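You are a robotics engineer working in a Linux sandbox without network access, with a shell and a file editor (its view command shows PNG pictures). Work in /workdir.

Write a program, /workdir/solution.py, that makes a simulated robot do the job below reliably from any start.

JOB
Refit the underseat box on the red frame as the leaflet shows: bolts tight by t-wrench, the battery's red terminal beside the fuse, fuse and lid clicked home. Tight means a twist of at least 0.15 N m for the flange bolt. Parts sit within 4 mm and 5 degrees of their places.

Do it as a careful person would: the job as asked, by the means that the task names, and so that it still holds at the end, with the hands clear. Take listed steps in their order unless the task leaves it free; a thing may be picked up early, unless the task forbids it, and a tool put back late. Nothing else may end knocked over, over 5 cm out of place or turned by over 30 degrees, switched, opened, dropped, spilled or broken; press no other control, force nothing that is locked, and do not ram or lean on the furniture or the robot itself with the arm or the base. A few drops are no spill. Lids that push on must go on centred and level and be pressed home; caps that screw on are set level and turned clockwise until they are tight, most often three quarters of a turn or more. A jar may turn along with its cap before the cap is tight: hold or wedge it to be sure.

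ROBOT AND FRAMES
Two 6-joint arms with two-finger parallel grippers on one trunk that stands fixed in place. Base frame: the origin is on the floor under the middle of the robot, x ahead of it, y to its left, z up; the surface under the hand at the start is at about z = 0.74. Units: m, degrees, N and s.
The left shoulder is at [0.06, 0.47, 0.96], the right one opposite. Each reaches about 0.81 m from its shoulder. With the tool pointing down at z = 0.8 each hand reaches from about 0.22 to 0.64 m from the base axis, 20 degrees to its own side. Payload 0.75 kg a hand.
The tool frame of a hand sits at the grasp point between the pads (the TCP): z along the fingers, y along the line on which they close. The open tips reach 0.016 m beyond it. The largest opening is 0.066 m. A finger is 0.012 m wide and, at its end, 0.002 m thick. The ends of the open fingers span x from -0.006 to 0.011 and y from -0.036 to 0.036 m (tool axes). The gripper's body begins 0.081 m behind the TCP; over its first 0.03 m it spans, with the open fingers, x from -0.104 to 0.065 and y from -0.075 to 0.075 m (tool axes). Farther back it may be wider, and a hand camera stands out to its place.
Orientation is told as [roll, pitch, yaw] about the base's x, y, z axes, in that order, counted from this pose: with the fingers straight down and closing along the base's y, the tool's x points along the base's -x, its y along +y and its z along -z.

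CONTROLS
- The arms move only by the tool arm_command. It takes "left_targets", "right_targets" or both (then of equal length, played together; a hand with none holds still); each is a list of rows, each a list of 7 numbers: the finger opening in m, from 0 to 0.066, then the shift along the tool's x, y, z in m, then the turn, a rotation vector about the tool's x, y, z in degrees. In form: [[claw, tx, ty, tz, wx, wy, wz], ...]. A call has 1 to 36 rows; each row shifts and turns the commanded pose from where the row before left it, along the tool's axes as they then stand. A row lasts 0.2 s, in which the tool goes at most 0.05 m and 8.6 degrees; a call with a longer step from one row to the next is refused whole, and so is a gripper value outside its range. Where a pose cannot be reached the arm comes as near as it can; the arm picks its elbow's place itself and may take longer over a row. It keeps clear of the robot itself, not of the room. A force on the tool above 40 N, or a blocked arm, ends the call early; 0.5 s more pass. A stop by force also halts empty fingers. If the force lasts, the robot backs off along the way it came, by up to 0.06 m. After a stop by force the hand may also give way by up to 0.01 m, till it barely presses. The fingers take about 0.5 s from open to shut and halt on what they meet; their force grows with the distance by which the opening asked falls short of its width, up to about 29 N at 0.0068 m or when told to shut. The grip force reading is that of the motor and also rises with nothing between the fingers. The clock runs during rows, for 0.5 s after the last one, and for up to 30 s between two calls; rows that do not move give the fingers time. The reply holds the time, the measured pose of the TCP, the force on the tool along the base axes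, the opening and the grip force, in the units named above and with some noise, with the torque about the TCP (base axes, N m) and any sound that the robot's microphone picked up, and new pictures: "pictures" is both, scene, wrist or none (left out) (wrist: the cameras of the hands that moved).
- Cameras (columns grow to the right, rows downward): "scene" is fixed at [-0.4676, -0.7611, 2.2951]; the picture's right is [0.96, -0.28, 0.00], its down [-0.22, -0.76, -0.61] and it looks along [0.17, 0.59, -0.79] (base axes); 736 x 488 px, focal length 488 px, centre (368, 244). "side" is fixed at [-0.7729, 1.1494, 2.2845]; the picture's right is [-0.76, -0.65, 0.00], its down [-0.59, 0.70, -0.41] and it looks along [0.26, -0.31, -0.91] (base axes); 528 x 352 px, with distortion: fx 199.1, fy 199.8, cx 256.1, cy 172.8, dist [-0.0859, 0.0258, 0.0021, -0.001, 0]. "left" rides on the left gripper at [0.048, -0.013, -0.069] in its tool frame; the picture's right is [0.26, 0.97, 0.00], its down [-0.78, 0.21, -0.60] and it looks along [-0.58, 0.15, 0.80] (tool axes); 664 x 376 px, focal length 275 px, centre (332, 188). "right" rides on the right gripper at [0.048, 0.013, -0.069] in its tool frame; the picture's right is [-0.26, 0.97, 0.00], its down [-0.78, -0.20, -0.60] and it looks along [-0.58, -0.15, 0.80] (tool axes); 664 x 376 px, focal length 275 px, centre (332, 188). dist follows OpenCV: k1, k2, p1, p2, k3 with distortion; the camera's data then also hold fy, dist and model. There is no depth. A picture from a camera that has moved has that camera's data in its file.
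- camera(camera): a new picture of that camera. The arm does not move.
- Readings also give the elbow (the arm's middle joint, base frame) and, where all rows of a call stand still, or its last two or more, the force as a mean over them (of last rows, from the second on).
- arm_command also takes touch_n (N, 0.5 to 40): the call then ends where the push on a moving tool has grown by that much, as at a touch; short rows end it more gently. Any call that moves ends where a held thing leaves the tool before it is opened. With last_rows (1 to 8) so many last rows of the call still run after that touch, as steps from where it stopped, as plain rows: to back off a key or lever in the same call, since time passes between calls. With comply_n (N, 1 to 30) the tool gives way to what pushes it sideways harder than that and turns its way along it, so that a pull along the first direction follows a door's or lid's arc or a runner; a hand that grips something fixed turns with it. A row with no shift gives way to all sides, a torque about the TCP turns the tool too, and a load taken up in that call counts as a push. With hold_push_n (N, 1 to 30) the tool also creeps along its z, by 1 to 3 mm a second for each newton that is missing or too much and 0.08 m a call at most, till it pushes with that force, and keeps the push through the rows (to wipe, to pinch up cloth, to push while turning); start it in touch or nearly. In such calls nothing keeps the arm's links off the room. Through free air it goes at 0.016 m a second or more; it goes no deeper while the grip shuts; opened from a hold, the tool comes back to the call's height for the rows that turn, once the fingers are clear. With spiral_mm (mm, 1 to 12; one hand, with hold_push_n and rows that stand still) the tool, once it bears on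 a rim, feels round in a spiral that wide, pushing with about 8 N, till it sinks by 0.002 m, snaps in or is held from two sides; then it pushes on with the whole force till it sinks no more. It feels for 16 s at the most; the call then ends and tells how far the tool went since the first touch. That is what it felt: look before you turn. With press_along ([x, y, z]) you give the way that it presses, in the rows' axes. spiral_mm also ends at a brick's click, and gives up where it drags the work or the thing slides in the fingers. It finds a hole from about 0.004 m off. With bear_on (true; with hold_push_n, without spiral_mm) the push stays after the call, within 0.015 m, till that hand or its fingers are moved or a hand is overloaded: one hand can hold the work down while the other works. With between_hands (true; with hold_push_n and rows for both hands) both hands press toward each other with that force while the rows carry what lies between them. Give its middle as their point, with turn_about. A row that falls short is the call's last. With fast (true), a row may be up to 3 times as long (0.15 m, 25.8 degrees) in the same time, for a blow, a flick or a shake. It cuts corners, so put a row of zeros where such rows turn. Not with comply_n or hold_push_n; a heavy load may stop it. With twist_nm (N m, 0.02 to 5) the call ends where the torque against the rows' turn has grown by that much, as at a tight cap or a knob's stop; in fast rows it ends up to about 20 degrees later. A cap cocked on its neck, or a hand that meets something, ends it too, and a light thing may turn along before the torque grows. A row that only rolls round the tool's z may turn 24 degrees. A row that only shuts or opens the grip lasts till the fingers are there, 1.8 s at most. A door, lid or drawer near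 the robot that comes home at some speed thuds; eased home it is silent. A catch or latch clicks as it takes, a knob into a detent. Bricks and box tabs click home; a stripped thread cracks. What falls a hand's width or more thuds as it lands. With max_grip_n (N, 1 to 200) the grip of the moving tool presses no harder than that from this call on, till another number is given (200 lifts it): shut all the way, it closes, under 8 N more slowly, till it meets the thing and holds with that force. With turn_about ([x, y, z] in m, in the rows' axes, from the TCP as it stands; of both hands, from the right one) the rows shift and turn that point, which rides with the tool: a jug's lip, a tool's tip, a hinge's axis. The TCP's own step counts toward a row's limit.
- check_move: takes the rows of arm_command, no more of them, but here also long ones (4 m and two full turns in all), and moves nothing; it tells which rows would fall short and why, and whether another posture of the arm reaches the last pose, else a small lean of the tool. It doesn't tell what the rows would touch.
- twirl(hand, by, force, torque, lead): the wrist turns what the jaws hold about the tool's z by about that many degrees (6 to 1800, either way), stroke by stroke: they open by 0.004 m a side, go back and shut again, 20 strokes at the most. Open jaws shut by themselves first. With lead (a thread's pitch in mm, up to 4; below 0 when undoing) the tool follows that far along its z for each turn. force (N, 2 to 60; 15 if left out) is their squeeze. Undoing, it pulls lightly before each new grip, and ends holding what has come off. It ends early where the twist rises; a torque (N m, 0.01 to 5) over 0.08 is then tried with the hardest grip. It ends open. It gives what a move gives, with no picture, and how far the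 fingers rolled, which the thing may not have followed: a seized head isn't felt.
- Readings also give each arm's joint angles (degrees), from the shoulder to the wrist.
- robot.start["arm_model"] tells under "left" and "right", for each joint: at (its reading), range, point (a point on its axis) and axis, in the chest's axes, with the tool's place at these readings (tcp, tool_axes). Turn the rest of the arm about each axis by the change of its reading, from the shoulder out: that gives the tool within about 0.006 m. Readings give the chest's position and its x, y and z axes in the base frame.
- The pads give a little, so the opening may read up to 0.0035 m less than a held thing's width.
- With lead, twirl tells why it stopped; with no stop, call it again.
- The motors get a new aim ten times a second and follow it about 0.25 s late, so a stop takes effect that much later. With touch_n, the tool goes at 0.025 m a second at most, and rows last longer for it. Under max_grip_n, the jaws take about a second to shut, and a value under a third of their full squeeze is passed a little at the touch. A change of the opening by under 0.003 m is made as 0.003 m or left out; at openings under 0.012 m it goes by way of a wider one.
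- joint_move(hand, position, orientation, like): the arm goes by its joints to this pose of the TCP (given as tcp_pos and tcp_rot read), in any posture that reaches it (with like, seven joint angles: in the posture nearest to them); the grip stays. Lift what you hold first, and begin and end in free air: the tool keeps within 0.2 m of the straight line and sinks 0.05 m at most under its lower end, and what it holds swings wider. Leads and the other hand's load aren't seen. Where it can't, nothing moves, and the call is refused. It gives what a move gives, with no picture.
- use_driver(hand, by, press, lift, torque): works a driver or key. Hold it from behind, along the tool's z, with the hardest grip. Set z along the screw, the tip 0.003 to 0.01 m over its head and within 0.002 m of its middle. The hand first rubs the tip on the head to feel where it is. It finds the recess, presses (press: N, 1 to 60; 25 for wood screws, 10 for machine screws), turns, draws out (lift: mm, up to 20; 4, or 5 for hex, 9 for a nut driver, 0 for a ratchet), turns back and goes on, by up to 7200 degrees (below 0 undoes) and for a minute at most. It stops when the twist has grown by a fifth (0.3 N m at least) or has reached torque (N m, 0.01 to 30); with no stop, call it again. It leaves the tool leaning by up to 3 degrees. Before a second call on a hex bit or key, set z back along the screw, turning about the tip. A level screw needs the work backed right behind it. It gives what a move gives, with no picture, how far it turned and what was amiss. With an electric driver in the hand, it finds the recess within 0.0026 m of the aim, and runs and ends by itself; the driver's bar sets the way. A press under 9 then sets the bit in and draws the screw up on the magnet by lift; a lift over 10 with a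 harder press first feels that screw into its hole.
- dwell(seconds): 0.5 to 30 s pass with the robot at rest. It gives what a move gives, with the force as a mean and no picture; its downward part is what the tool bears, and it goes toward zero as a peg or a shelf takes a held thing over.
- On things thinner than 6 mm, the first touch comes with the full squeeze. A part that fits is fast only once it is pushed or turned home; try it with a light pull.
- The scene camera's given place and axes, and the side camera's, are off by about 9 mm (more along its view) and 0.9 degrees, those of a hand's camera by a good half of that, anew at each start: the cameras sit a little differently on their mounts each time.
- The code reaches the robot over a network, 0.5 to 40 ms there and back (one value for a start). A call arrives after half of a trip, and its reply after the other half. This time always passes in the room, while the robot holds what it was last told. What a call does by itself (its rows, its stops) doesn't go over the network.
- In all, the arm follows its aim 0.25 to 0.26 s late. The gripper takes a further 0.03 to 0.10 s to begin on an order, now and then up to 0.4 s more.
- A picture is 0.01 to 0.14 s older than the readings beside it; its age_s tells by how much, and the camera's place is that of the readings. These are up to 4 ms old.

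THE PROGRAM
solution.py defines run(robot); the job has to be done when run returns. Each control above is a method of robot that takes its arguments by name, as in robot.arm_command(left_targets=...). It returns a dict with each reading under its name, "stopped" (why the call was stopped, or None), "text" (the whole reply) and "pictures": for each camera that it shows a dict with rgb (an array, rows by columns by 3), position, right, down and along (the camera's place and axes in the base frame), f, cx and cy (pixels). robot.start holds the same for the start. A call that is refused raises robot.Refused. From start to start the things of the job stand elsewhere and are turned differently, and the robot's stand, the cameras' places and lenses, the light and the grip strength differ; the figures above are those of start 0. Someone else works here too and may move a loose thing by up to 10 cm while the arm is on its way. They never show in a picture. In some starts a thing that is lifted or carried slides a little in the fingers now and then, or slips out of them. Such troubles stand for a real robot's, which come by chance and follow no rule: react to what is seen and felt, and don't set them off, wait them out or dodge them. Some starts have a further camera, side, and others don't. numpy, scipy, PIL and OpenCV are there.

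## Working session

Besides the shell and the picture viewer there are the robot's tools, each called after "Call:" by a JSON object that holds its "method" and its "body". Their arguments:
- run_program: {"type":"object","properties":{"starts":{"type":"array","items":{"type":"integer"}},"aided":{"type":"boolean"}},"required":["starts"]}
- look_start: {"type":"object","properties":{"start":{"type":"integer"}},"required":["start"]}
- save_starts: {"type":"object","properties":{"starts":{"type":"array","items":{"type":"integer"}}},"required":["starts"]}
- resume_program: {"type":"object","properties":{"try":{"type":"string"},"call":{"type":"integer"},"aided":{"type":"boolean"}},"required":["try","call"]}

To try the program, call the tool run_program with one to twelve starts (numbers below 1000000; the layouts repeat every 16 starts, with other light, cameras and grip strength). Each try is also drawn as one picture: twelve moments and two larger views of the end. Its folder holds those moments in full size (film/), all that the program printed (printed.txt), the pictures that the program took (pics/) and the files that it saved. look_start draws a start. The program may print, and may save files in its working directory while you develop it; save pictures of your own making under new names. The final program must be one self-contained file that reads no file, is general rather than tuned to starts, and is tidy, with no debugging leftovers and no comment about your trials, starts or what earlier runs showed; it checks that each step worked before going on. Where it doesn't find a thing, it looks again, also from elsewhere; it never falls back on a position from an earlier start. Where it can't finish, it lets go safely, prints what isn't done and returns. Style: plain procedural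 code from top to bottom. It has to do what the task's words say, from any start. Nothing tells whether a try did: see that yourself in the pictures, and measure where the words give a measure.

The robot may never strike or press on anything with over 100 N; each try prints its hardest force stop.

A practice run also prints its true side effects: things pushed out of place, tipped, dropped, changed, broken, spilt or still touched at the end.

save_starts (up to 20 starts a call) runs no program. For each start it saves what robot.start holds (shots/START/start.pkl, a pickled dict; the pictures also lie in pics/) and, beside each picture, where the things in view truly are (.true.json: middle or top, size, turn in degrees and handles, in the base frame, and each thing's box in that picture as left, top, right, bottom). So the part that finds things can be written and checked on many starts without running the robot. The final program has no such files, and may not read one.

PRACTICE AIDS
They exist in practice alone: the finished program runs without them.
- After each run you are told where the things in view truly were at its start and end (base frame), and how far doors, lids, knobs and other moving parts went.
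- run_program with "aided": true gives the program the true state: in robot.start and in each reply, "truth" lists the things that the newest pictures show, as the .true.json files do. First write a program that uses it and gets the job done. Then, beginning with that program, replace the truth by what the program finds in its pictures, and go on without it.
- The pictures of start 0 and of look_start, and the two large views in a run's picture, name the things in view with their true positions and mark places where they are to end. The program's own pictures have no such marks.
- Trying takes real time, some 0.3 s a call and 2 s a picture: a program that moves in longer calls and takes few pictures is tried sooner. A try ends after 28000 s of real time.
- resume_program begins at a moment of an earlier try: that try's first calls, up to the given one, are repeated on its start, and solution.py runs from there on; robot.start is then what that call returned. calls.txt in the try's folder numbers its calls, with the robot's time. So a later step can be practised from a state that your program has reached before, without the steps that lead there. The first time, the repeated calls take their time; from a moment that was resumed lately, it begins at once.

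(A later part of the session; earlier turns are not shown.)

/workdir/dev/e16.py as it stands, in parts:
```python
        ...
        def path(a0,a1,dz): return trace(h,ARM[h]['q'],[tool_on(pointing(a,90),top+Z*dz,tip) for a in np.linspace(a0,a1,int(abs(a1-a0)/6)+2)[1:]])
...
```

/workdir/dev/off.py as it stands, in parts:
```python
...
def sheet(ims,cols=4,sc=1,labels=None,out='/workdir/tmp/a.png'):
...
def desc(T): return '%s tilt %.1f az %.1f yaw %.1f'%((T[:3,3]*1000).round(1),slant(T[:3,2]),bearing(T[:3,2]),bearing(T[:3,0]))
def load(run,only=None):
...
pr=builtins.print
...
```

```bash
cd /workdir; ls runs | tail -20; grep -v "settle" runs/060_start6/debug.txt | tail -90 | cut -c1-220; cat tmp/g6.py tmp/g7.py
```

```text
055_start1
056_start1
057_start7
058_start2
059_start1
059_start13
059_start2
059_start4
059_start5
059_start7
059_start8
059_start9
060_start1
060_start10
060_start11
060_start13
060_start2
060_start4
060_start5
060_start6
   stroke 6 112 114 0.0081
   wrench [597.3 182.3 868.6] tilt 0.5 az -12.8 yaw 7.5 0.53 | TRUE off [3.  0.2 0.6] yaw 7 tilt 0
   stroke 7 104 114 0.0078
   wrench [597.9 182.1 870.5] tilt 0.5 az -53.1 yaw 84.1 0.5 | TRUE off [ 3.3 -0.5  2.5] yaw -96 tilt 0
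   stroke 8 103 114 0.0064
   wrench [597.1 181.7 869.4] tilt 0.7 az -22.2 yaw 161.8 0.5 | TRUE off [ 3.1 -0.7  1.4] yaw 162 tilt 0
   stroke 9 102 114 0.0064
   wrench [597.9 181.8 871.5] tilt 1.0 az -61.7 yaw -122.7 0.53 | TRUE off [ 3.5 -1.5  3.5] yaw 58 tilt 0
   stroke 10 104 114 0.0064
   wrench [598.1 182.2 870.8] tilt 1.3 az -68.5 yaw -43.5 0.45 | TRUE off [ 3.7 -1.4  3.8] yaw -44 tilt 0
   stroke 11 101 114 0.0064
   wrench [597.3 182.6 869.5] tilt 0.8 az -50.8 yaw 23.0 0.53 | TRUE off [ 3.  -0.3  2.5] yaw -157 tilt 0
   stroke 12 113 114 0.0064
   wrench [597.6 183.  868.8] tilt 0.8 az -52.5 yaw 87.0 0.51 | TRUE off [3.3 0.1 1.8] yaw 87 tilt 0
   stroke 13 116 114 0.0067
   wrench [597.8 182.8 870.6] tilt 1.4 az -68.4 yaw 153.5 0.47 | TRUE off [ 3.5 -1.1  4.6] yaw -27 tilt 0
   stroke 14 113 114 0.0084
   wrench [597.5 182.6 867. ] tilt 0.5 az -32.6 yaw -143.8 0.55 | TRUE off [3.1 0.2 1. ] yaw -144 tilt 0
   stroke 15 117 114 0.0081
   wrench [597.8 182.9 872.6] tilt 1.5 az -67.0 yaw -71.8 0.45 | TRUE off [ 3.6 -1.   6.6] yaw 110 tilt 0
   stroke 16 108 114 0.0081
   wrench [596.9 182.6 867.1] tilt 1.0 az -36.5 yaw -149.6 0.54 | TRUE off [ 3.  -0.2  1.1] yaw 30 tilt 0
   stroke 17 78 114 0.0062
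   wrench [597.  182.2 866.6] tilt 0.7 az -19.1 yaw -149.5 0.51 | TRUE off [ 3.  -0.1  0.6] yaw 30 tilt 0
   [773 arm_command] stopped in row 6 (left hand): the torque grew by the amount asked; the commanded pose is now the measured one
   pulled False 25 55 0.009 [0.06, 0.0, 0.07]
   wrench [597.1 181.7 864.5] tilt 0.3 az 26.2 yaw -170.8 0.5 | TRUE off [ 2.5 -0.1 -1.5] yaw 10 tilt 0
   tight? 1 21
== step 9 tightening bolt 3 call 786 t 1637.8 cpu 165 pics 221 09:06:31
   wrench [361.9  -1.5 936.4] tilt 0.6 az 167.9 yaw 152.5 0.39 | TRUE off [2.1 0.7 0.4] yaw -27 tilt 0
   wrench [362.6  -1.1 937.1] tilt 0.2 az 175.2 yaw 152.5 0.49 | TRUE off [ 3.2  1.  -0.9] yaw -27 tilt 0
   sweep -39.23216229480103 110.76783770519897
   wrench [ 458.  -183.7  944.2] tilt 1.4 az 36.0 yaw 121.5 0.38 | TRUE off [ 1.6 -0.5 -0.8] yaw -58 tilt 1
   watch [ 1.3 -0.3  1.1] 0.21 [np.float64(0.186)]
   wrench [ 460.6 -180.6  901.8] tilt 0.1 az -71.5 yaw 127.5 0.46 | TRUE off [ 1.7  0.3 -0.2] yaw -52 tilt 1
   enter 0 0 0 [-0.3 -0.4  0.1] tilt 0.4 az 125.9 yaw -0.0 | TRUE off [ 1.1  0.2 -1.4] yaw -52 tilt 0
   wrench [ 461.  -181.8  873.1] tilt 1.2 az 23.2 yaw 125.6 0.53 | TRUE off [2.6 0.8 2. ] yaw -52 tilt 0
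   wrench [ 460.8 -181.2  872.3] tilt 0.5 az -42.0 yaw -161.5 0.57 | TRUE off [1.3 0.3 1.3] yaw -161 tilt 0
   stroke 0 107 114 0.0078
   wrench [ 461.  -181.2  868.1] tilt 0.4 az 143.2 yaw -93.0 0.55 | TRUE off [ 0.6  1.1 -1.9] yaw 87 tilt 0
   stroke 1 111 114 0.0067
   wrench [ 460.9 -181.4  871.6] tilt 0.5 az -26.7 yaw -27.5 0.54 | TRUE off [1.4 0.3 1.6] yaw -27 tilt 0
   stroke 2 114 114 0.0067
   wrench [ 461.  -181.2  869.7] tilt 0.1 az -71.3 yaw 38.6 0.59 | TRUE off [ 1.   0.6 -0.3] yaw -141 tilt 0
   stroke 3 114 114 0.0064
   wrench [ 460.4 -181.6  868.8] tilt 0.3 az 53.9 yaw 104.6 0.59 | TRUE off [ 0.7  0.8 -0.2] yaw 105 tilt 0
   stroke 4 114 114 0.0067
   wrench [ 460.5 -181.4  869.3] tilt 0.4 az -26.2 yaw 170.8 0.56 | TRUE off [0.9 0.4 0.3] yaw -9 tilt 0
   stroke 5 114 114 0.0067
   wrench [ 461.  -181.3  872.6] tilt 1.2 az -35.4 yaw -114.5 0.58 | TRUE off [ 2.4 -0.3  3.6] yaw -114 tilt 0
   stroke 6 105 114 0.0067
   wrench [ 460.9 -181.4  869.5] tilt 0.1 az -47.4 yaw -46.4 0.57 | TRUE off [1.  0.4 1.5] yaw 134 tilt 0
   stroke 7 112 114 0.0067
   wrench [ 460.4 -180.9  869.3] tilt 0.6 az -37.0 yaw 23.3 0.6 | TRUE off [1.1 0.6 1.3] yaw 23 tilt 0
   stroke 8 110 114 0.0067
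   wrench [ 460.1 -181.   866.2] tilt 0.2 az 122.9 yaw 92.3 0.57 | TRUE off [-0.   1.2 -1.8] yaw -88 tilt 0
   stroke 9 111 114 0.0067
   wrench [ 460.7 -180.9  868.4] tilt 0.2 az 1.3 yaw 166.0 0.57 | TRUE off [0.9 1.1 0.4] yaw 166 tilt 0
   stroke 10 106 114 0.0067
   wrench [ 460.4 -180.9  866.5] tilt 0.1 az -51.8 yaw -130.8 0.6 | TRUE off [ 0.5  1.  -0.5] yaw 50 tilt 0
   stroke 11 117 114 0.0064
   wrench [ 460.9 -181.1  869.6] tilt 0.9 az -35.9 yaw -65.3 0.59 | TRUE off [2.  0.1 2.5] yaw -65 tilt 0
   stroke 12 115 114 0.0064
   wrench [ 460.7 -181.2  865.9] tilt 0.1 az -51.6 yaw 2.0 0.58 | TRUE off [ 0.7  0.7 -1.1] yaw -177 tilt 0
   stroke 13 113 114 0.0067
   wrench [ 461.2 -181.4  866.4] tilt 0.2 az -40.8 yaw 73.5 0.6 | TRUE off [1.4 0.4 0.4] yaw 74 tilt 0
   stroke 14 109 114 0.0067
   wrench [ 461.3 -181.5  869. ] tilt 1.2 az -36.8 yaw 138.5 0.53 | TRUE off [ 2.7 -0.5  2.9] yaw -41 tilt 0
   stroke 15 115 114 0.0067
   wrench [ 460.6 -181.8  867.6] tilt 0.8 az -23.4 yaw -152.9 0.58 | TRUE off [ 1.7 -0.3  1.6] yaw -153 tilt 0
   stroke 16 111 114 0.0064
   wrench [ 460.6 -181.2  869.4] tilt 1.3 az -32.2 yaw 149.4 0.58 | TRUE off [ 2.1 -0.2  3.4] yaw 150 tilt 0
   stroke 17 58 114 0.0056
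   wrench [ 461.3 -181.8  865.9] tilt 0.3 az 121.5 yaw 149.3 0.59 | TRUE off [ 1.   0.6 -0.1] yaw 150 tilt 0
   wrench [ 462.6 -180.6  904.9] tilt 1.9 az -83.2 yaw -141.3 0.22 | TRUE off [ 10.9  22.7 -10.1] yaw -159 tilt 20
   watch [ 0.4  1.1 -0.5] 0.27 [np.float64(0.196)]
   wrench [ 467.3 -171.7  897.9] tilt 5.8 az -113.3 yaw -145.7 0.16 | TRUE off [15.  22.6 -9.5] yaw -163 tilt 22
 ['traced', 'tighten', 'engage', 'watch_socket', 'check_wrench', 'see_wrench']
Trouble: the wrench is not seen
   sweep -39.23216229480103 110.76783770519897
   wrench [ 462.  -180.1  939.4] tilt 2.5 az 37.4 yaw 175.3 0.17 | none
 ['traced', 'tighten', 'engage', 'watch_bar', 'check_wrench', 'see_wrench']
Trouble: the wrench is not seen
   sweep -39.23216229480103 110.76783770519897
   wrench [ 459.9 -180.9  939.6] tilt 1.6 az 173.1 yaw -177.9 0.18 | TRUE off [ 17.6  13.4 -13.4] yaw 172 tilt 22
 ['traced', 'tighten', 'engage', 'watch_bar', 'check_wrench', 'see_wrench']
Trouble: the wrench is not seen
== step -1 end call 947 t 1990.1 cpu 173 pics 265 09:09:32
Not done: tightening bolt 3, tightening bolt 4, the wrench back in its stand, the battery, the fuse, the lid
RESULT t 1991.0 cpu 173 calls 948 pics 265 troubles ['the wrench is not seen', 'the wrench is not seen', 'the wrench is not seen']
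import sys;sys.path.insert(0,'/workdir/dev')
from off import *
S=[]
for run in ['048_start0','052_start1','052_start2','052_start3','052_start6']:
    V,L=load(run)
    for i,v in enumerate(V):
        t=[t for t in v['truth'] or [] if t['name']=='short t-wrench']
        if not t or abs(v['tool'][2,2])>0.1 or t[0]['tilt']>3: continue
        t=t[0];p=at(v['tool'],[0.0027,0,0.0047])
        if np.linalg.norm(p[:2]-t['centre'][:2])>0.008: continue
        W=pose(rz(t['yaw']),[p[0],p[1],t['centre'][2]-0.082])
        views=[v]
        if v['gap']<0.012:
            if V[i-1]['hand']==v['hand']: continue
            views.append(V[i-1])
            if V[i-2]['call']!=V[i-1]['call']-1 and S and S[-1][0]==run and len(S[-1][2])==2 and np.abs(S[-1][2][1]['q']-V[i-1]['q']).max()<1: continue
        S.append((run,v['call'],[{k:x[k] for k in('number','hand','rgb','camera','free','gap','q','tool')} for x in views],W))
print(len(S),sum(len(s[2])==2 for s in S))
pickle.dump(S,open('/workdir/tmp/wr.pkl','wb'))
import sys;sys.path.insert(0,'/workdir/dev')
from off import *
S=pickle.load(open('/workdir/tmp/wr.pkl','rb'));quiet()
bad=[];t0=time.process_time();E=[]
mode=sys.argv[1]
for run,c,views,W in S:
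    if (len(views)==1)!=(mode=='open'): continue
    if mode=='open': W0=W@pose(rz(RANDOM.uniform(-90,90)));a=([1,1,1,1,1,3],)
    else:
        W0=W@pose(rz(RANDOM.uniform(-5,5)),Z*RANDOM.uniform(0,0.02));a=([1.5,1.5,2,1.5,1.5,4],finger_solids(views[0]['tool'],views[0]['gap']),40)
        views=[dict(views[0],free=WHOLE)]+views[1:int(mode)]
    try: P=see_wrench(views,W0,*a)
    except Failed: P=W0@up(0.1)
    e=wrap(bearing(P[:3,0])-bearing(W[:3,0]),180);dz=(P-W)[2,3]*1000;E.append((e,dz))
    if abs(e)>4 or abs(dz)>5: pr(mode,run,c,'e %.0f dz %.1f'%(e,dz),end='; ');bad.append((views,W,P))
pr('\n',mode,len(E),len(bad),np.median(np.abs(E),0),'cpu',time.process_time()-t0)
if bad: sheet([overlay(v,WRENCH,P,250) for views,W,P in bad[:10] for v in views],5,out='/workdir/tmp/a_%s.png'%mode)
```

```bash
cd /workdir; grep -n "wrench \[ 462.6 -180.6" -B6 runs/060_start6/debug.txt | cut -c1-200; cat dev/sh.py; python - <<'E'
import sys;sys.path.insert(0,'/workdir/dev')
from off import *
V,L=load('060_start6',lambda v:v['call']>905)
for i,v in enumerate(V):
    if 'rgb' in v:
        t=[t for t in v['truth'] or [] if t['name']=='short t-wrench']
        pr(i,v['hand'],v['call'],v['gap'],desc(v['tool']),t and (t[0]['centre'],t[0]['yaw'],t[0]['tilt']))
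sheet([v['rgb'] for v in V if 'rgb' in v][-12:],3,0.75)
for i,(c,kw,r) in enumerate(L[905:],906):
    pr(i,c,len(kw.get('right_targets',[])),len(kw.get('left_targets',[])),r.get('right_tcp_pos'),r.get('right_finger_gap'),r.get('right_wrist_force'))
E
```

```text
283-   wrench [ 460.6 -181.8  867.6] tilt 0.8 az -23.4 yaw -152.9 0.58 | TRUE off [ 1.7 -0.3  1.6] yaw -153 tilt 0
284-   stroke 16 111 114 0.0064
285-   wrench [ 460.6 -181.2  869.4] tilt 1.3 az -32.2 yaw 149.4 0.58 | TRUE off [ 2.1 -0.2  3.4] yaw 150 tilt 0
286-   stroke 17 58 114 0.0056
287-   wrench [ 461.3 -181.8  865.9] tilt 0.3 az 121.5 yaw 149.3 0.59 | TRUE off [ 1.   0.6 -0.1] yaw 150 tilt 0
288-   settle True 1 [ 0.1 -0.4  1.2] [0.2 0.1 0.2]
289:   wrench [ 462.6 -180.6  904.9] tilt 1.9 az -83.2 yaw -141.3 0.22 | TRUE off [ 10.9  22.7 -10.1] yaw -159 tilt 20
from off import *
V,L=load(sys.argv[1])
sel=sys.argv[2] if len(sys.argv)>2 else ':'
if ':' in sel: V=eval('V[%s]'%sel)
elif '-' in sel: a,b=map(int,sel.split('-'));V=[v for v in V if a<=v['call']<=b]
else: V=[v for c in sel.split(',') for v in V if v['call']==int(c)]
cols=int(sys.argv[3]) if len(sys.argv)>3 else 3
sc=float(sys.argv[4]) if len(sys.argv)>4 else 0.75
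crop=eval(sys.argv[5]) if len(sys.argv)>5 else (0,664,0,376)
sheet([gam(v['rgb'][crop[2]:crop[3],crop[0]:crop[1]]) for v in V],cols,sc,['%d %s'%(v['call'],v['hand'][0]) for v in V])
249 right 907 0.0658 [ 456.4 -181.   984.8] tilt 90.2 az -21.3 yaw 99.5 ([0.46, -0.182, 0.948], -153.0, 0)
250 right 912 0.0661 [ 457.1 -180.6  985.1] tilt 90.3 az -21.5 yaw 154.5 ([0.46, -0.182, 0.948], 150.0, 0)
251 right 914 0.0661 [ 457.1 -180.5  985.2] tilt 90.3 az -21.5 yaw 148.4 ([0.46, -0.182, 0.947], 150.0, 0)
252 right 916 0.0661 [ 456.5 -181.   984.3] tilt 90.1 az 28.7 yaw 174.1 ([0.46, -0.182, 0.948], 150.0, 0)
253 left 923 0.0658 [ 381.5  -62.1 1189.3] tilt 111.8 az -70.4 yaw -144.0 ([0.452, -0.206, 0.997], -159.0, 20)
254 left 924 0.0658 [ 381.5  -62.1 1189.3] tilt 111.8 az -70.4 yaw -144.0 ([0.452, -0.206, 0.997], -159.0, 20)
255 right 925 0.007 [ 460.3 -185.8 1059.4] tilt 89.8 az 66.0 yaw 18.5 ([0.452, -0.206, 0.997], -159.0, 20)
256 left 929 0.0658 [ 428.1 -103.7  968.6] tilt 129.2 az -90.9 yaw 163.5 ([0.449, -0.202, 0.989], -163.0, 22)
257 left 930 0.0658 [ 428.1 -103.7  968.6] tilt 129.2 az -90.9 yaw 163.5 ([0.449, -0.202, 0.989], -163.0, 22)
258 right 931 0.007 [ 459.1 -181.  1050.6] tilt 91.1 az 61.6 yaw -76.3 ([0.449, -0.202, 0.989], -163.0, 22)
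259 left 936 0.0658 [ 353.1  -89.  1190.7] tilt 126.7 az -67.2 yaw -158.0 ([0.44, -0.194, 1.033], 172.0, 21)
260 left 937 0.0658 [ 353.1  -89.  1190.7] tilt 126.7 az -67.2 yaw -158.0 ([0.44, -0.194, 1.033], 172.0, 21)
261 right 938 0.0067 [ 458.3 -179.  1095.1] tilt 91.3 az 35.8 yaw -110.7 ([0.44, -0.194, 1.033], 172.0, 21)
262 left 943 0.0658 [ 423.5  -35.3 1181.1] tilt 110.6 az -92.4 yaw -170.4 ([0.44, -0.194, 1.035], 172.0, 22)
263 left 944 0.0658 [ 423.5  -35.3 1181.1] tilt 110.6 az -92.4 yaw -170.4 ([0.44, -0.194, 1.035], 172.0, 22)
264 right 945 0.0067 [ 457.5 -178.8 1095.9] tilt 91.3 az 36.0 yaw -100.3 ([0.44, -0.194, 1.035], 172.0, 22)
906 arm_command 2 0 [0.4539, -0.2013, 0.9809] 0.0658 [-1.7, -4.0, 0.2]
907 camera 0 0 None None None
908 arm_command 22 0 [0.4664, -0.1969, 0.9982] 0.0258 [-3.3, -0.5, 0.2]
909 arm_command 2 0 [0.4665, -0.1966, 0.9986] 0.0064 [-1.3, 0.7, -0.2]
910 arm_command 22 0 [0.4564, -0.2023, 0.9819] 0.0056 [0.9, -3.8, 0.6]
911 arm_command 2 0 [0.4544, -0.2014, 0.9811] 0.0661 [-2.5, -5.0, -0.8]
912 camera 0 0 None None None
913 arm_command 2 0 [0.4544, -0.2013, 0.9812] 0.0661 [-2.0, -5.2, -0.2]
914 camera 0 0 None None None
915 arm_command 11 0 [0.4618, -0.2011, 0.9876] 0.0661 [1.9, 3.3, -4.3]
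916 camera 0 0 None None None
917 arm_command 6 0 [0.4584, -0.2055, 0.9847] 0.026 [-1.4, -1.7, 0.6]
918 arm_command 3 0 [0.458, -0.2044, 0.9822] 0.026 [-0.4, -1.9, -1.5]
919 arm_command 2 0 [0.4581, -0.2045, 0.9821] 0.0081 [-3.4, -1.7, -0.7]
920 arm_command 18 0 [0.4593, -0.2036, 1.0537] 0.007 [1.6, 0.9, -6.5]
921 arm_command 15 0 [0.4649, -0.1988, 1.0691] 0.007 [-2.3, -0.3, -2.5]
922 arm_command 0 20 [0.4649, -0.1987, 1.0694] 0.007 [-1.4, 0.5, -2.6]
923 camera 0 0 None None None
924 camera 0 0 None None None
925 camera 0 0 None None None
926 arm_command 0 20 [0.4651, -0.1989, 1.0696] 0.007 [-0.8, -0.4, -2.9]
927 arm_command 3 0 [0.464, -0.1943, 1.0597] 0.007 [4.7, 1.5, -4.4]
928 arm_command 0 23 [0.464, -0.1944, 1.0599] 0.007 [2.2, 0.5, -3.3]
929 camera 0 0 None None None
930 camera 0 0 None None None
931 camera 0 0 None None None
932 arm_command 0 2 [0.464, -0.1944, 1.06] 0.007 [2.2, -0.8, -2.1]
933 arm_command 0 24 [0.464, -0.1944, 1.0602] 0.007 [1.6, -0.8, -2.5]
934 arm_command 14 0 [0.4626, -0.1955, 1.0986] 0.0067 [2.7, 1.7, -4.5]
935 arm_command 0 23 [0.4625, -0.1956, 1.099] 0.0067 [2.3, 1.5, -3.8]
936 camera 0 0 None None None
937 camera 0 0 None None None
938 camera 0 0 None None None
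939 arm_command 0 2 [0.4625, -0.1956, 1.0991] 0.0067 [2.7, 2.0, -3.7]
940 arm_command 0 23 [0.4624, -0.1957, 1.0993] 0.0067 [1.2, 1.3, -4.3]
941 arm_command 4 0 [0.4617, -0.1954, 1.0998] 0.0067 [0.8, 0.4, -4.5]
942 arm_command 0 19 [0.4617, -0.1953, 1.0998] 0.0067 [1.1, 1.5, -5.9]
943 camera 0 0 None None None
944 camera 0 0 None None None
945 camera 0 0 None None None
946 arm_command 0 2 [0.4617, -0.1953, 1.0999] 0.0067 [0.6, 0.9, -5.0]
947 arm_command 0 19 [0.4618, -0.1953, 1.1003] 0.0067 [0.1, 1.3, -3.2]
948 arm_command 0 2 [0.462, -0.1952, 1.1005] 0.0067 [1.2, 0.8, -3.7]
```

View /workdir/tmp/a.png

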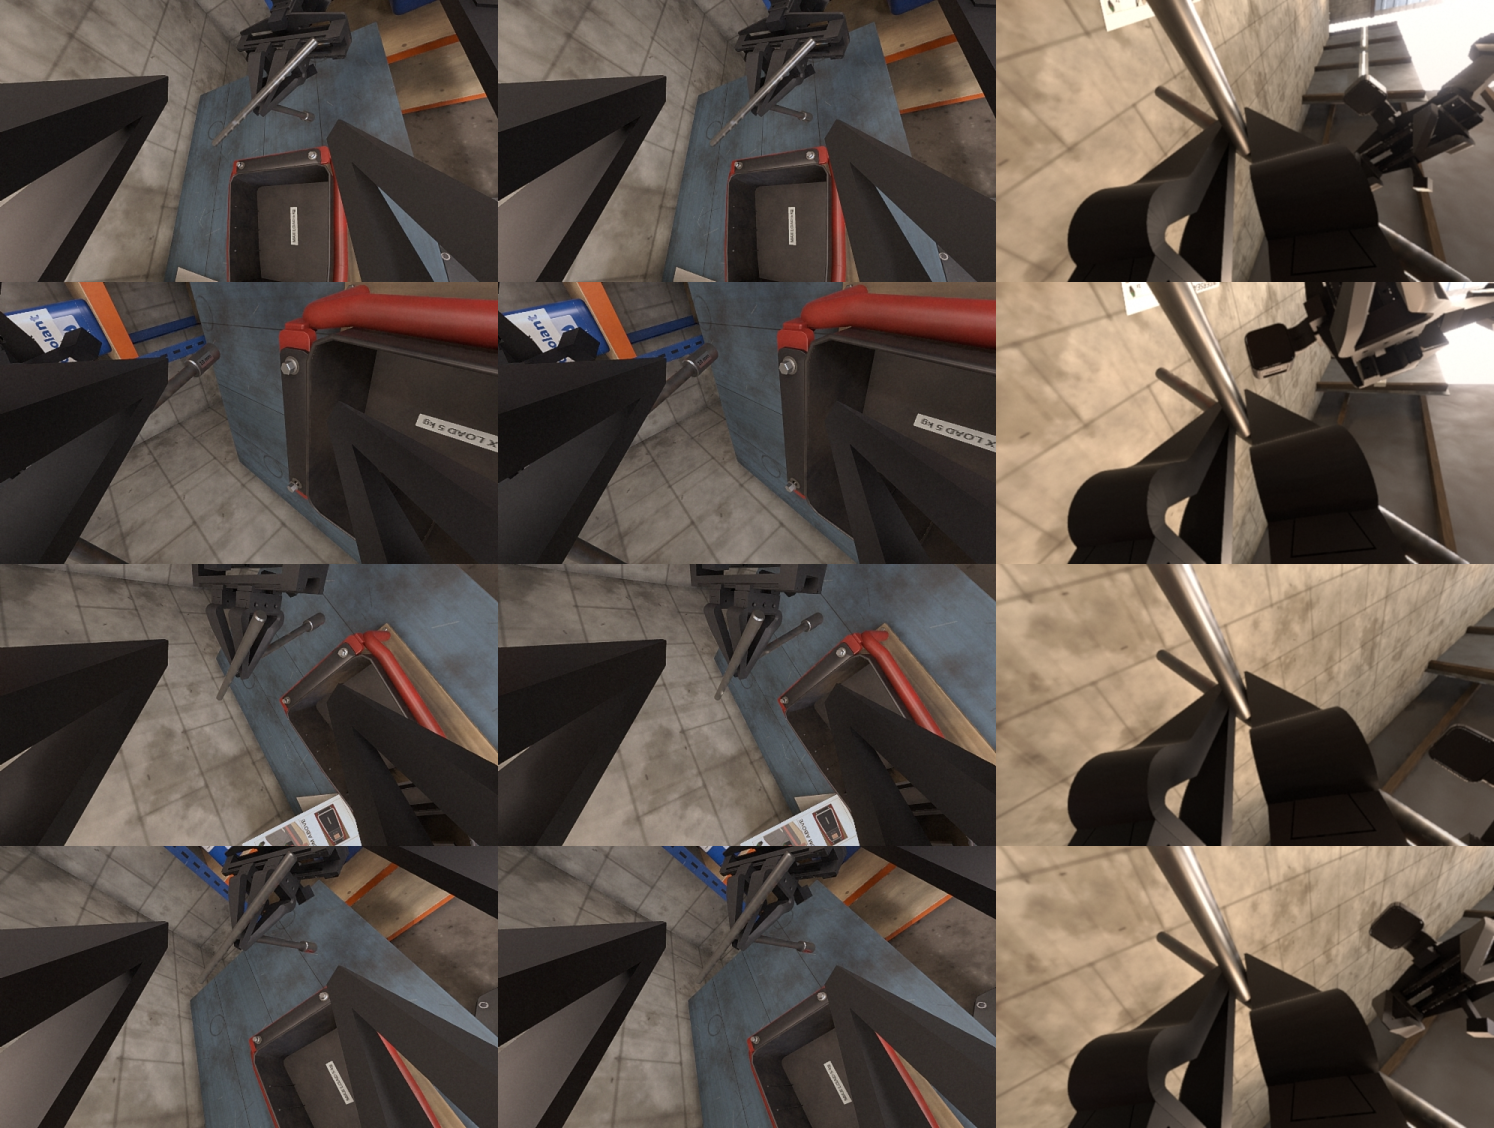

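```bash
cd /workdir; for s in 10 13; do echo == $s; grep -n "Trouble" -B16 -A8 runs/060_start$s/debug.txt | grep -v settle | cut -c1-170 | head -120; done
```

```text
== 10
220-   wrench [498.1  81.2 869.5] tilt 0.5 az 4.5 yaw -80.9 0.44 | TRUE off [ 3.8 -0.8  1.5] yaw -80 tilt 0
221-   stroke 9 109 114 0.0065
222-   wrench [497.5  81.1 869.2] tilt 1.0 az -21.6 yaw -2.6 0.48 | TRUE off [ 3.7 -1.4  1.2] yaw 177 tilt 0
223-   stroke 10 102 114 0.0065
224-   wrench [498.4  81.  868.3] tilt 0.5 az -54.8 yaw 72.0 0.47 | TRUE off [ 3.8 -1.6  1.3] yaw 73 tilt 0
225-   stroke 11 105 114 0.0065
226-   wrench [498.8  81.1 869.8] tilt 0.7 az -73.6 yaw 137.1 0.37 | TRUE off [ 4.1 -1.8  2.8] yaw -43 tilt 0
227-   stroke 12 115 114 0.0086
228-   wrench [498.8  81.2 867.6] tilt 0.3 az -67.1 yaw -158.4 0.48 | TRUE off [ 4.  -1.2  0.6] yaw -158 tilt 0
229-   stroke 13 116 114 0.0065
230-   wrench [498.9  81.  871.3] tilt 0.2 az -58.6 yaw -81.7 0.4 | TRUE off [ 4.  -1.3  5.3] yaw 99 tilt 0
231-   stroke 14 103 114 0.0065
232-   wrench [497.5  81.9 870. ] tilt 0.8 az 168.1 yaw -77.7 0.21 | TRUE off [ 1.4 -8.8  4. ] yaw 1 tilt 7
233-   stroke 15 -4 114 0.0043
234-   wrench [496.7  81.6 870.4] tilt 3.3 az 69.2 yaw 1.1 0.17 | TRUE off [ 3.4 -6.   4.2] yaw 1 tilt 7
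235- ['traced', 'tighten', 'run_down', 'see_bar', 'see_wrench']
236:Trouble: the wrench is not seen
237-   wrench [498.7  83.7 866.4] tilt 4.6 az 96.2 yaw 5.3 0.21 | TRUE off [ 3.  -1.7  0.2] yaw 1 tilt 7
238-   wrench [497.1  83.  869.5] tilt 6.3 az 84.2 yaw 5.3 0.34 | TRUE off [ 3. -0.  3.] yaw 1 tilt 7
240-   sweep -119.57296816347383 36.427031836526176
241-   wrench [499.5  77.8 944.4] tilt 3.0 az 121.5 yaw -1.4 0.37 | TRUE off [ 2.2 -0.5  1.2] yaw 1 tilt 3
242-   watch [-2.1 -2.6 -2.8] 0.24 [np.float64(0.197)]
243-   wrench [500.2  80.3 906.9] tilt 0.9 az -174.7 yaw -12.9 0.42 | TRUE off [ 2.9 -0.9  4.9] yaw -11 tilt 1
== 13
127-   see bolt 3 [401.7 461.3 754.9] tilt 96.5 az 104.5 yaw -97.6 0.56 | TRUE off [-1.1 -0.2 -0. ] yaw 101 tilt 100
128-   see battery [605.4 329.1 740.1] tilt 0.4 az 139.9 yaw -70.5 0.49 | TRUE off [-0.9  0.3 -3.6] yaw -71 tilt 0
129-   see lid [595.9 516.8 740.2] tilt 0.0 az 143.8 yaw 159.2 0.45 | TRUE off [-1.  -0.2  0.2] yaw 160 tilt 0
130-   pre bolt 3 left [402.  460.1 765.9] tilt 170.5 az 104.5 yaw 104.5 [-0.  -0.4 -0. ] 0.29 | TRUE off [-1.2 -0.6 -0.1] yaw 101 tilt 100
133-   put down bolt 3 [280.7 439.7 747.8] tilt 106.0 az -60.0 yaw 120.0
134-   see bolt 3 [278.9 437.6 746.9] tilt 106.4 az -56.5 yaw 62.2 0.58 | TRUE off [-1.4 -1.   0. ] yaw -123 tilt 107
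135-   pre bolt 3 left [284.5 429.1 756.1] tilt 133.6 az 123.5 yaw -56.5 [ 0.2  0.  -0. ] 0.33 | TRUE off [-1.2 -1.  -0. ] yaw -123 tilt 107
138-   hold bolt 3 [ 0.9 -0.2 -0.4] tilt 4.9 az 170.0 yaw 0.1 0.36 0.0125 tilt 101 | TRUE off [-1.4 -0.  -1.3] yaw -127 tilt 104
139-   put down bolt 3 [281.6 439.2 747.8] tilt 106.0 az -80.0 yaw 100.0
140-   see bolt 3 [285.8 433.1 749. ] tilt 175.6 az 58.0 yaw -130.2 0.45 | TRUE off [ 3.8 -6.9  2.5] yaw -145 tilt 107
141-   pre bolt 3 left [288.4 434.8 757.4] tilt 154.1 az -145.0 yaw 38.8 [-1.3 -1.1  0.1] 0.01 | TRUE off [ 2.6 -8.   2.6] yaw -145 tilt 107
142- ['traced', 'start_bolt', 'fetch', 'take']
143:Trouble: the bolt 3 is not where it was
144-   ring [ 0.8 -0.1 -0.5] 0.48
145-   see bolt 3 [281.6 439.4 747.9] tilt 103.9 az -82.6 yaw 31.3 0.56 | TRUE off [-0.5 -0.1  1. ] yaw -145 tilt 107
146-   pre bolt 3 left [282.9 429.7 757.6] tilt 136.1 az 97.4 yaw -82.6 [-0.1 -1.7 -0.2] 0.33 | TRUE off [-0.6 -1.8  0.8] yaw -145 tilt 107
149-   hold bolt 3 [ 0.8  0.2 -0.6] tilt 2.2 az 169.1 yaw 0.0 0.36 0.0125 tilt 101 | TRUE off [-0.9 -1.3 -0. ] yaw -153 tilt 101
150-   put down bolt 3 [281.6 439.2 747.8] tilt 106.0 az -80.0 yaw 100.0
151-   see bolt 3 [280.3 440.3 746.7] tilt 107.0 az -79.0 yaw 40.5 0.59 | TRUE off [-0.8 -0.2 -0.2] yaw -144 tilt 106
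152-   pre bolt 3 left [282.2 430.2 755.8] tilt 133.0 az 101.0 yaw -79.0 [-0.   0.3  0. ] 0.35 | TRUE off [-0.8  0.1 -0.1] yaw -144 tilt 106
155-   hold bolt 3 [ 0.2 -0.1 -0.6] tilt 3.4 az 171.6 yaw 0.0 0.36 0.0125 tilt 103 | TRUE off [-1.6  1.2 -0.6] yaw -144 tilt 106
156-   put down bolt 3 [281.6 439.2 747.8] tilt 106.0 az -80.0 yaw 100.0
157-   see bolt 3 [281.7 438.9 746.8] tilt 102.9 az -79.5 yaw 33.2 0.54 | TRUE off [-1.4 -0.7 -0.1] yaw -144 tilt 107
158-   pre bolt 3 left [283.4 429.4 756.6] tilt 137.1 az 100.5 yaw -79.5 [-0.1 -0.4 -0.1] 0.33 | TRUE off [-1.6 -1.  -0.2] yaw -144 tilt 107
161-   hold bolt 3 [ 0.2  0.1 -0.3] tilt 1.6 az -35.9 yaw 0.0 0.36 0.0125 tilt 104 | TRUE off [-1.2 -0.5 -0.1] yaw -147 tilt 104
162-   put down bolt 3 [281.6 439.2 747.8] tilt 106.0 az -80.0 yaw 100.0
163-   see bolt 3 [285.9 434.5 749.2] tilt 179.1 az 21.3 yaw -91.3 0.44 | TRUE off [ 3.9 -6.5  2.7] yaw -143 tilt 107
164-   pre bolt 3 left [289.2 435.8 757.5] tilt 150.9 az -158.7 yaw 21.3 [ 1.2  2.9 -0.1] 0.08 | TRUE off [ 5.2 -3.6  2.6] yaw -143 tilt 107
165- ['traced', 'start_bolt', 'fetch', 'take']
166:Trouble: the bolt 3 is not where it was
167-   ring [ 0.6 -0.1 -0.4] 0.46
168-   see bolt 3 [285.5 433.3 748.6] tilt 174.3 az 52.9 yaw -68.8 0.49 | TRUE off [ 3.5 -7.7  2.1] yaw -143 tilt 107
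169-   pre bolt 3 left [285.6 424.6 753.5] tilt 145.5 az 87.4 yaw 95.2 [ 0.3  0.2 -0.1] 0.15 | TRUE off [ 3.8 -7.6  2. ] yaw -143 tilt 107
172-   put down bolt 3 [280.8  -4.7 747.8] tilt 106.0 az -100.0 yaw 80.0
173-   see bolt 3 [283.7 -13.7 747. ] tilt 104.4 az -82.9 yaw 32.0 0.52 | TRUE off [-0.4 -0.2  0.1] yaw -148 tilt 107
174-   pre bolt 3 left [283.4 -11.3 757. ] tilt 164.4 az -82.9 yaw -82.9 [-0.3 -0.7 -0.1] 0.22 | TRUE off [-0.7 -0.9  0.1] yaw -148 tilt 107
--
402-   enter 0.4 -1.9 0 [-2.  -4.9  6.9] tilt 1.5 az 116.8 yaw -0.1 | TRUE off [-0.   1.  -0.7] yaw -45 tilt 2
403-   wrench [ 408.9 -134.6  885. ] tilt 1.4 az 12.3 yaw 96.1 0.44 | TRUE off [-1.1  0.8 -0. ] yaw -44 tilt 2
405-   enter 1.8 -0.9 0 [ 0.1 -5.3  7.5] tilt 1.2 az 118.8 yaw -0.3 | TRUE off [-0.4  0.3 -0. ] yaw -44 tilt 1
406-   wrench [ 411.7 -133.8  884.1] tilt 1.8 az 25.2 yaw 96.2 0.39 | TRUE off [0.  0.2 1. ] yaw -44 tilt 2
408-   enter 1.8 0.9 0 [ 2.6 -5.2  8.7] tilt 1.4 az 100.4 yaw -0.0 | TRUE off [-0.3  0.2  1.2] yaw -44 tilt 1
409-   wrench [ 409.7 -130.9  882. ] tilt 2.3 az 27.4 yaw 96.2 0.41 | TRUE off [-0.4  1.6 -0.1] yaw -43 tilt 2
411-   enter 0.4 1.9 0 [ 4.  -3.1  7.7] tilt 1.3 az 108.7 yaw -0.3 | TRUE off [0.6 1.1 0.1] yaw -43 tilt 1
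412-   wrench [ 408.6 -128.1  883.9] tilt 1.3 az -40.7 yaw 96.4 0.42 | TRUE off [-0.9 -0.4 -0.2] yaw -43 tilt 2
414-   enter -1.2 1.6 0 [ 3.4 -0.1  7. ] tilt 1.3 az 94.0 yaw -0.1 | TRUE off [-0.4  0.7 -0.5] yaw -43 tilt 1
415-   wrench [ 406.5 -132.6  883.5] tilt 1.4 az 28.2 yaw 96.1 0.44 | TRUE off [-0.8  0.4 -0.5] yaw -43 tilt 2
416- ['traced', 'tighten', 'engage', 'enter']
417:Trouble: the wrench does not go in
418-   sweep -31.00775243718033 118.99224756281967
419-   wrench [ 409.  -132.2  943.6] tilt 0.6 az -33.8 yaw 164.9 0.37 | TRUE off [-0.2 -0.7 -0.4] yaw -14 tilt 0
420-   watch [-0.6 -0.  -0.4] 0.21 [np.float64(0.203)]
421-   wrench [ 409.5 -133.3  900.5] tilt 1.8 az 125.7 yaw 156.2 0.44 | TRUE off [-1.   0.9 -0.6] yaw -23 tilt 1
423-   enter 0 0 0 [-1.4 -2.2  7.7] tilt 1.5 az 54.2 yaw 0.2 | TRUE off [-0.   0.9  0.2] yaw -18 tilt 4
424-   wrench [ 403.3 -137.4  883.6] tilt 4.7 az 38.9 yaw 156.5 0.43 | TRUE off [-1.4  0.9  0.3] yaw -17 tilt 5
```

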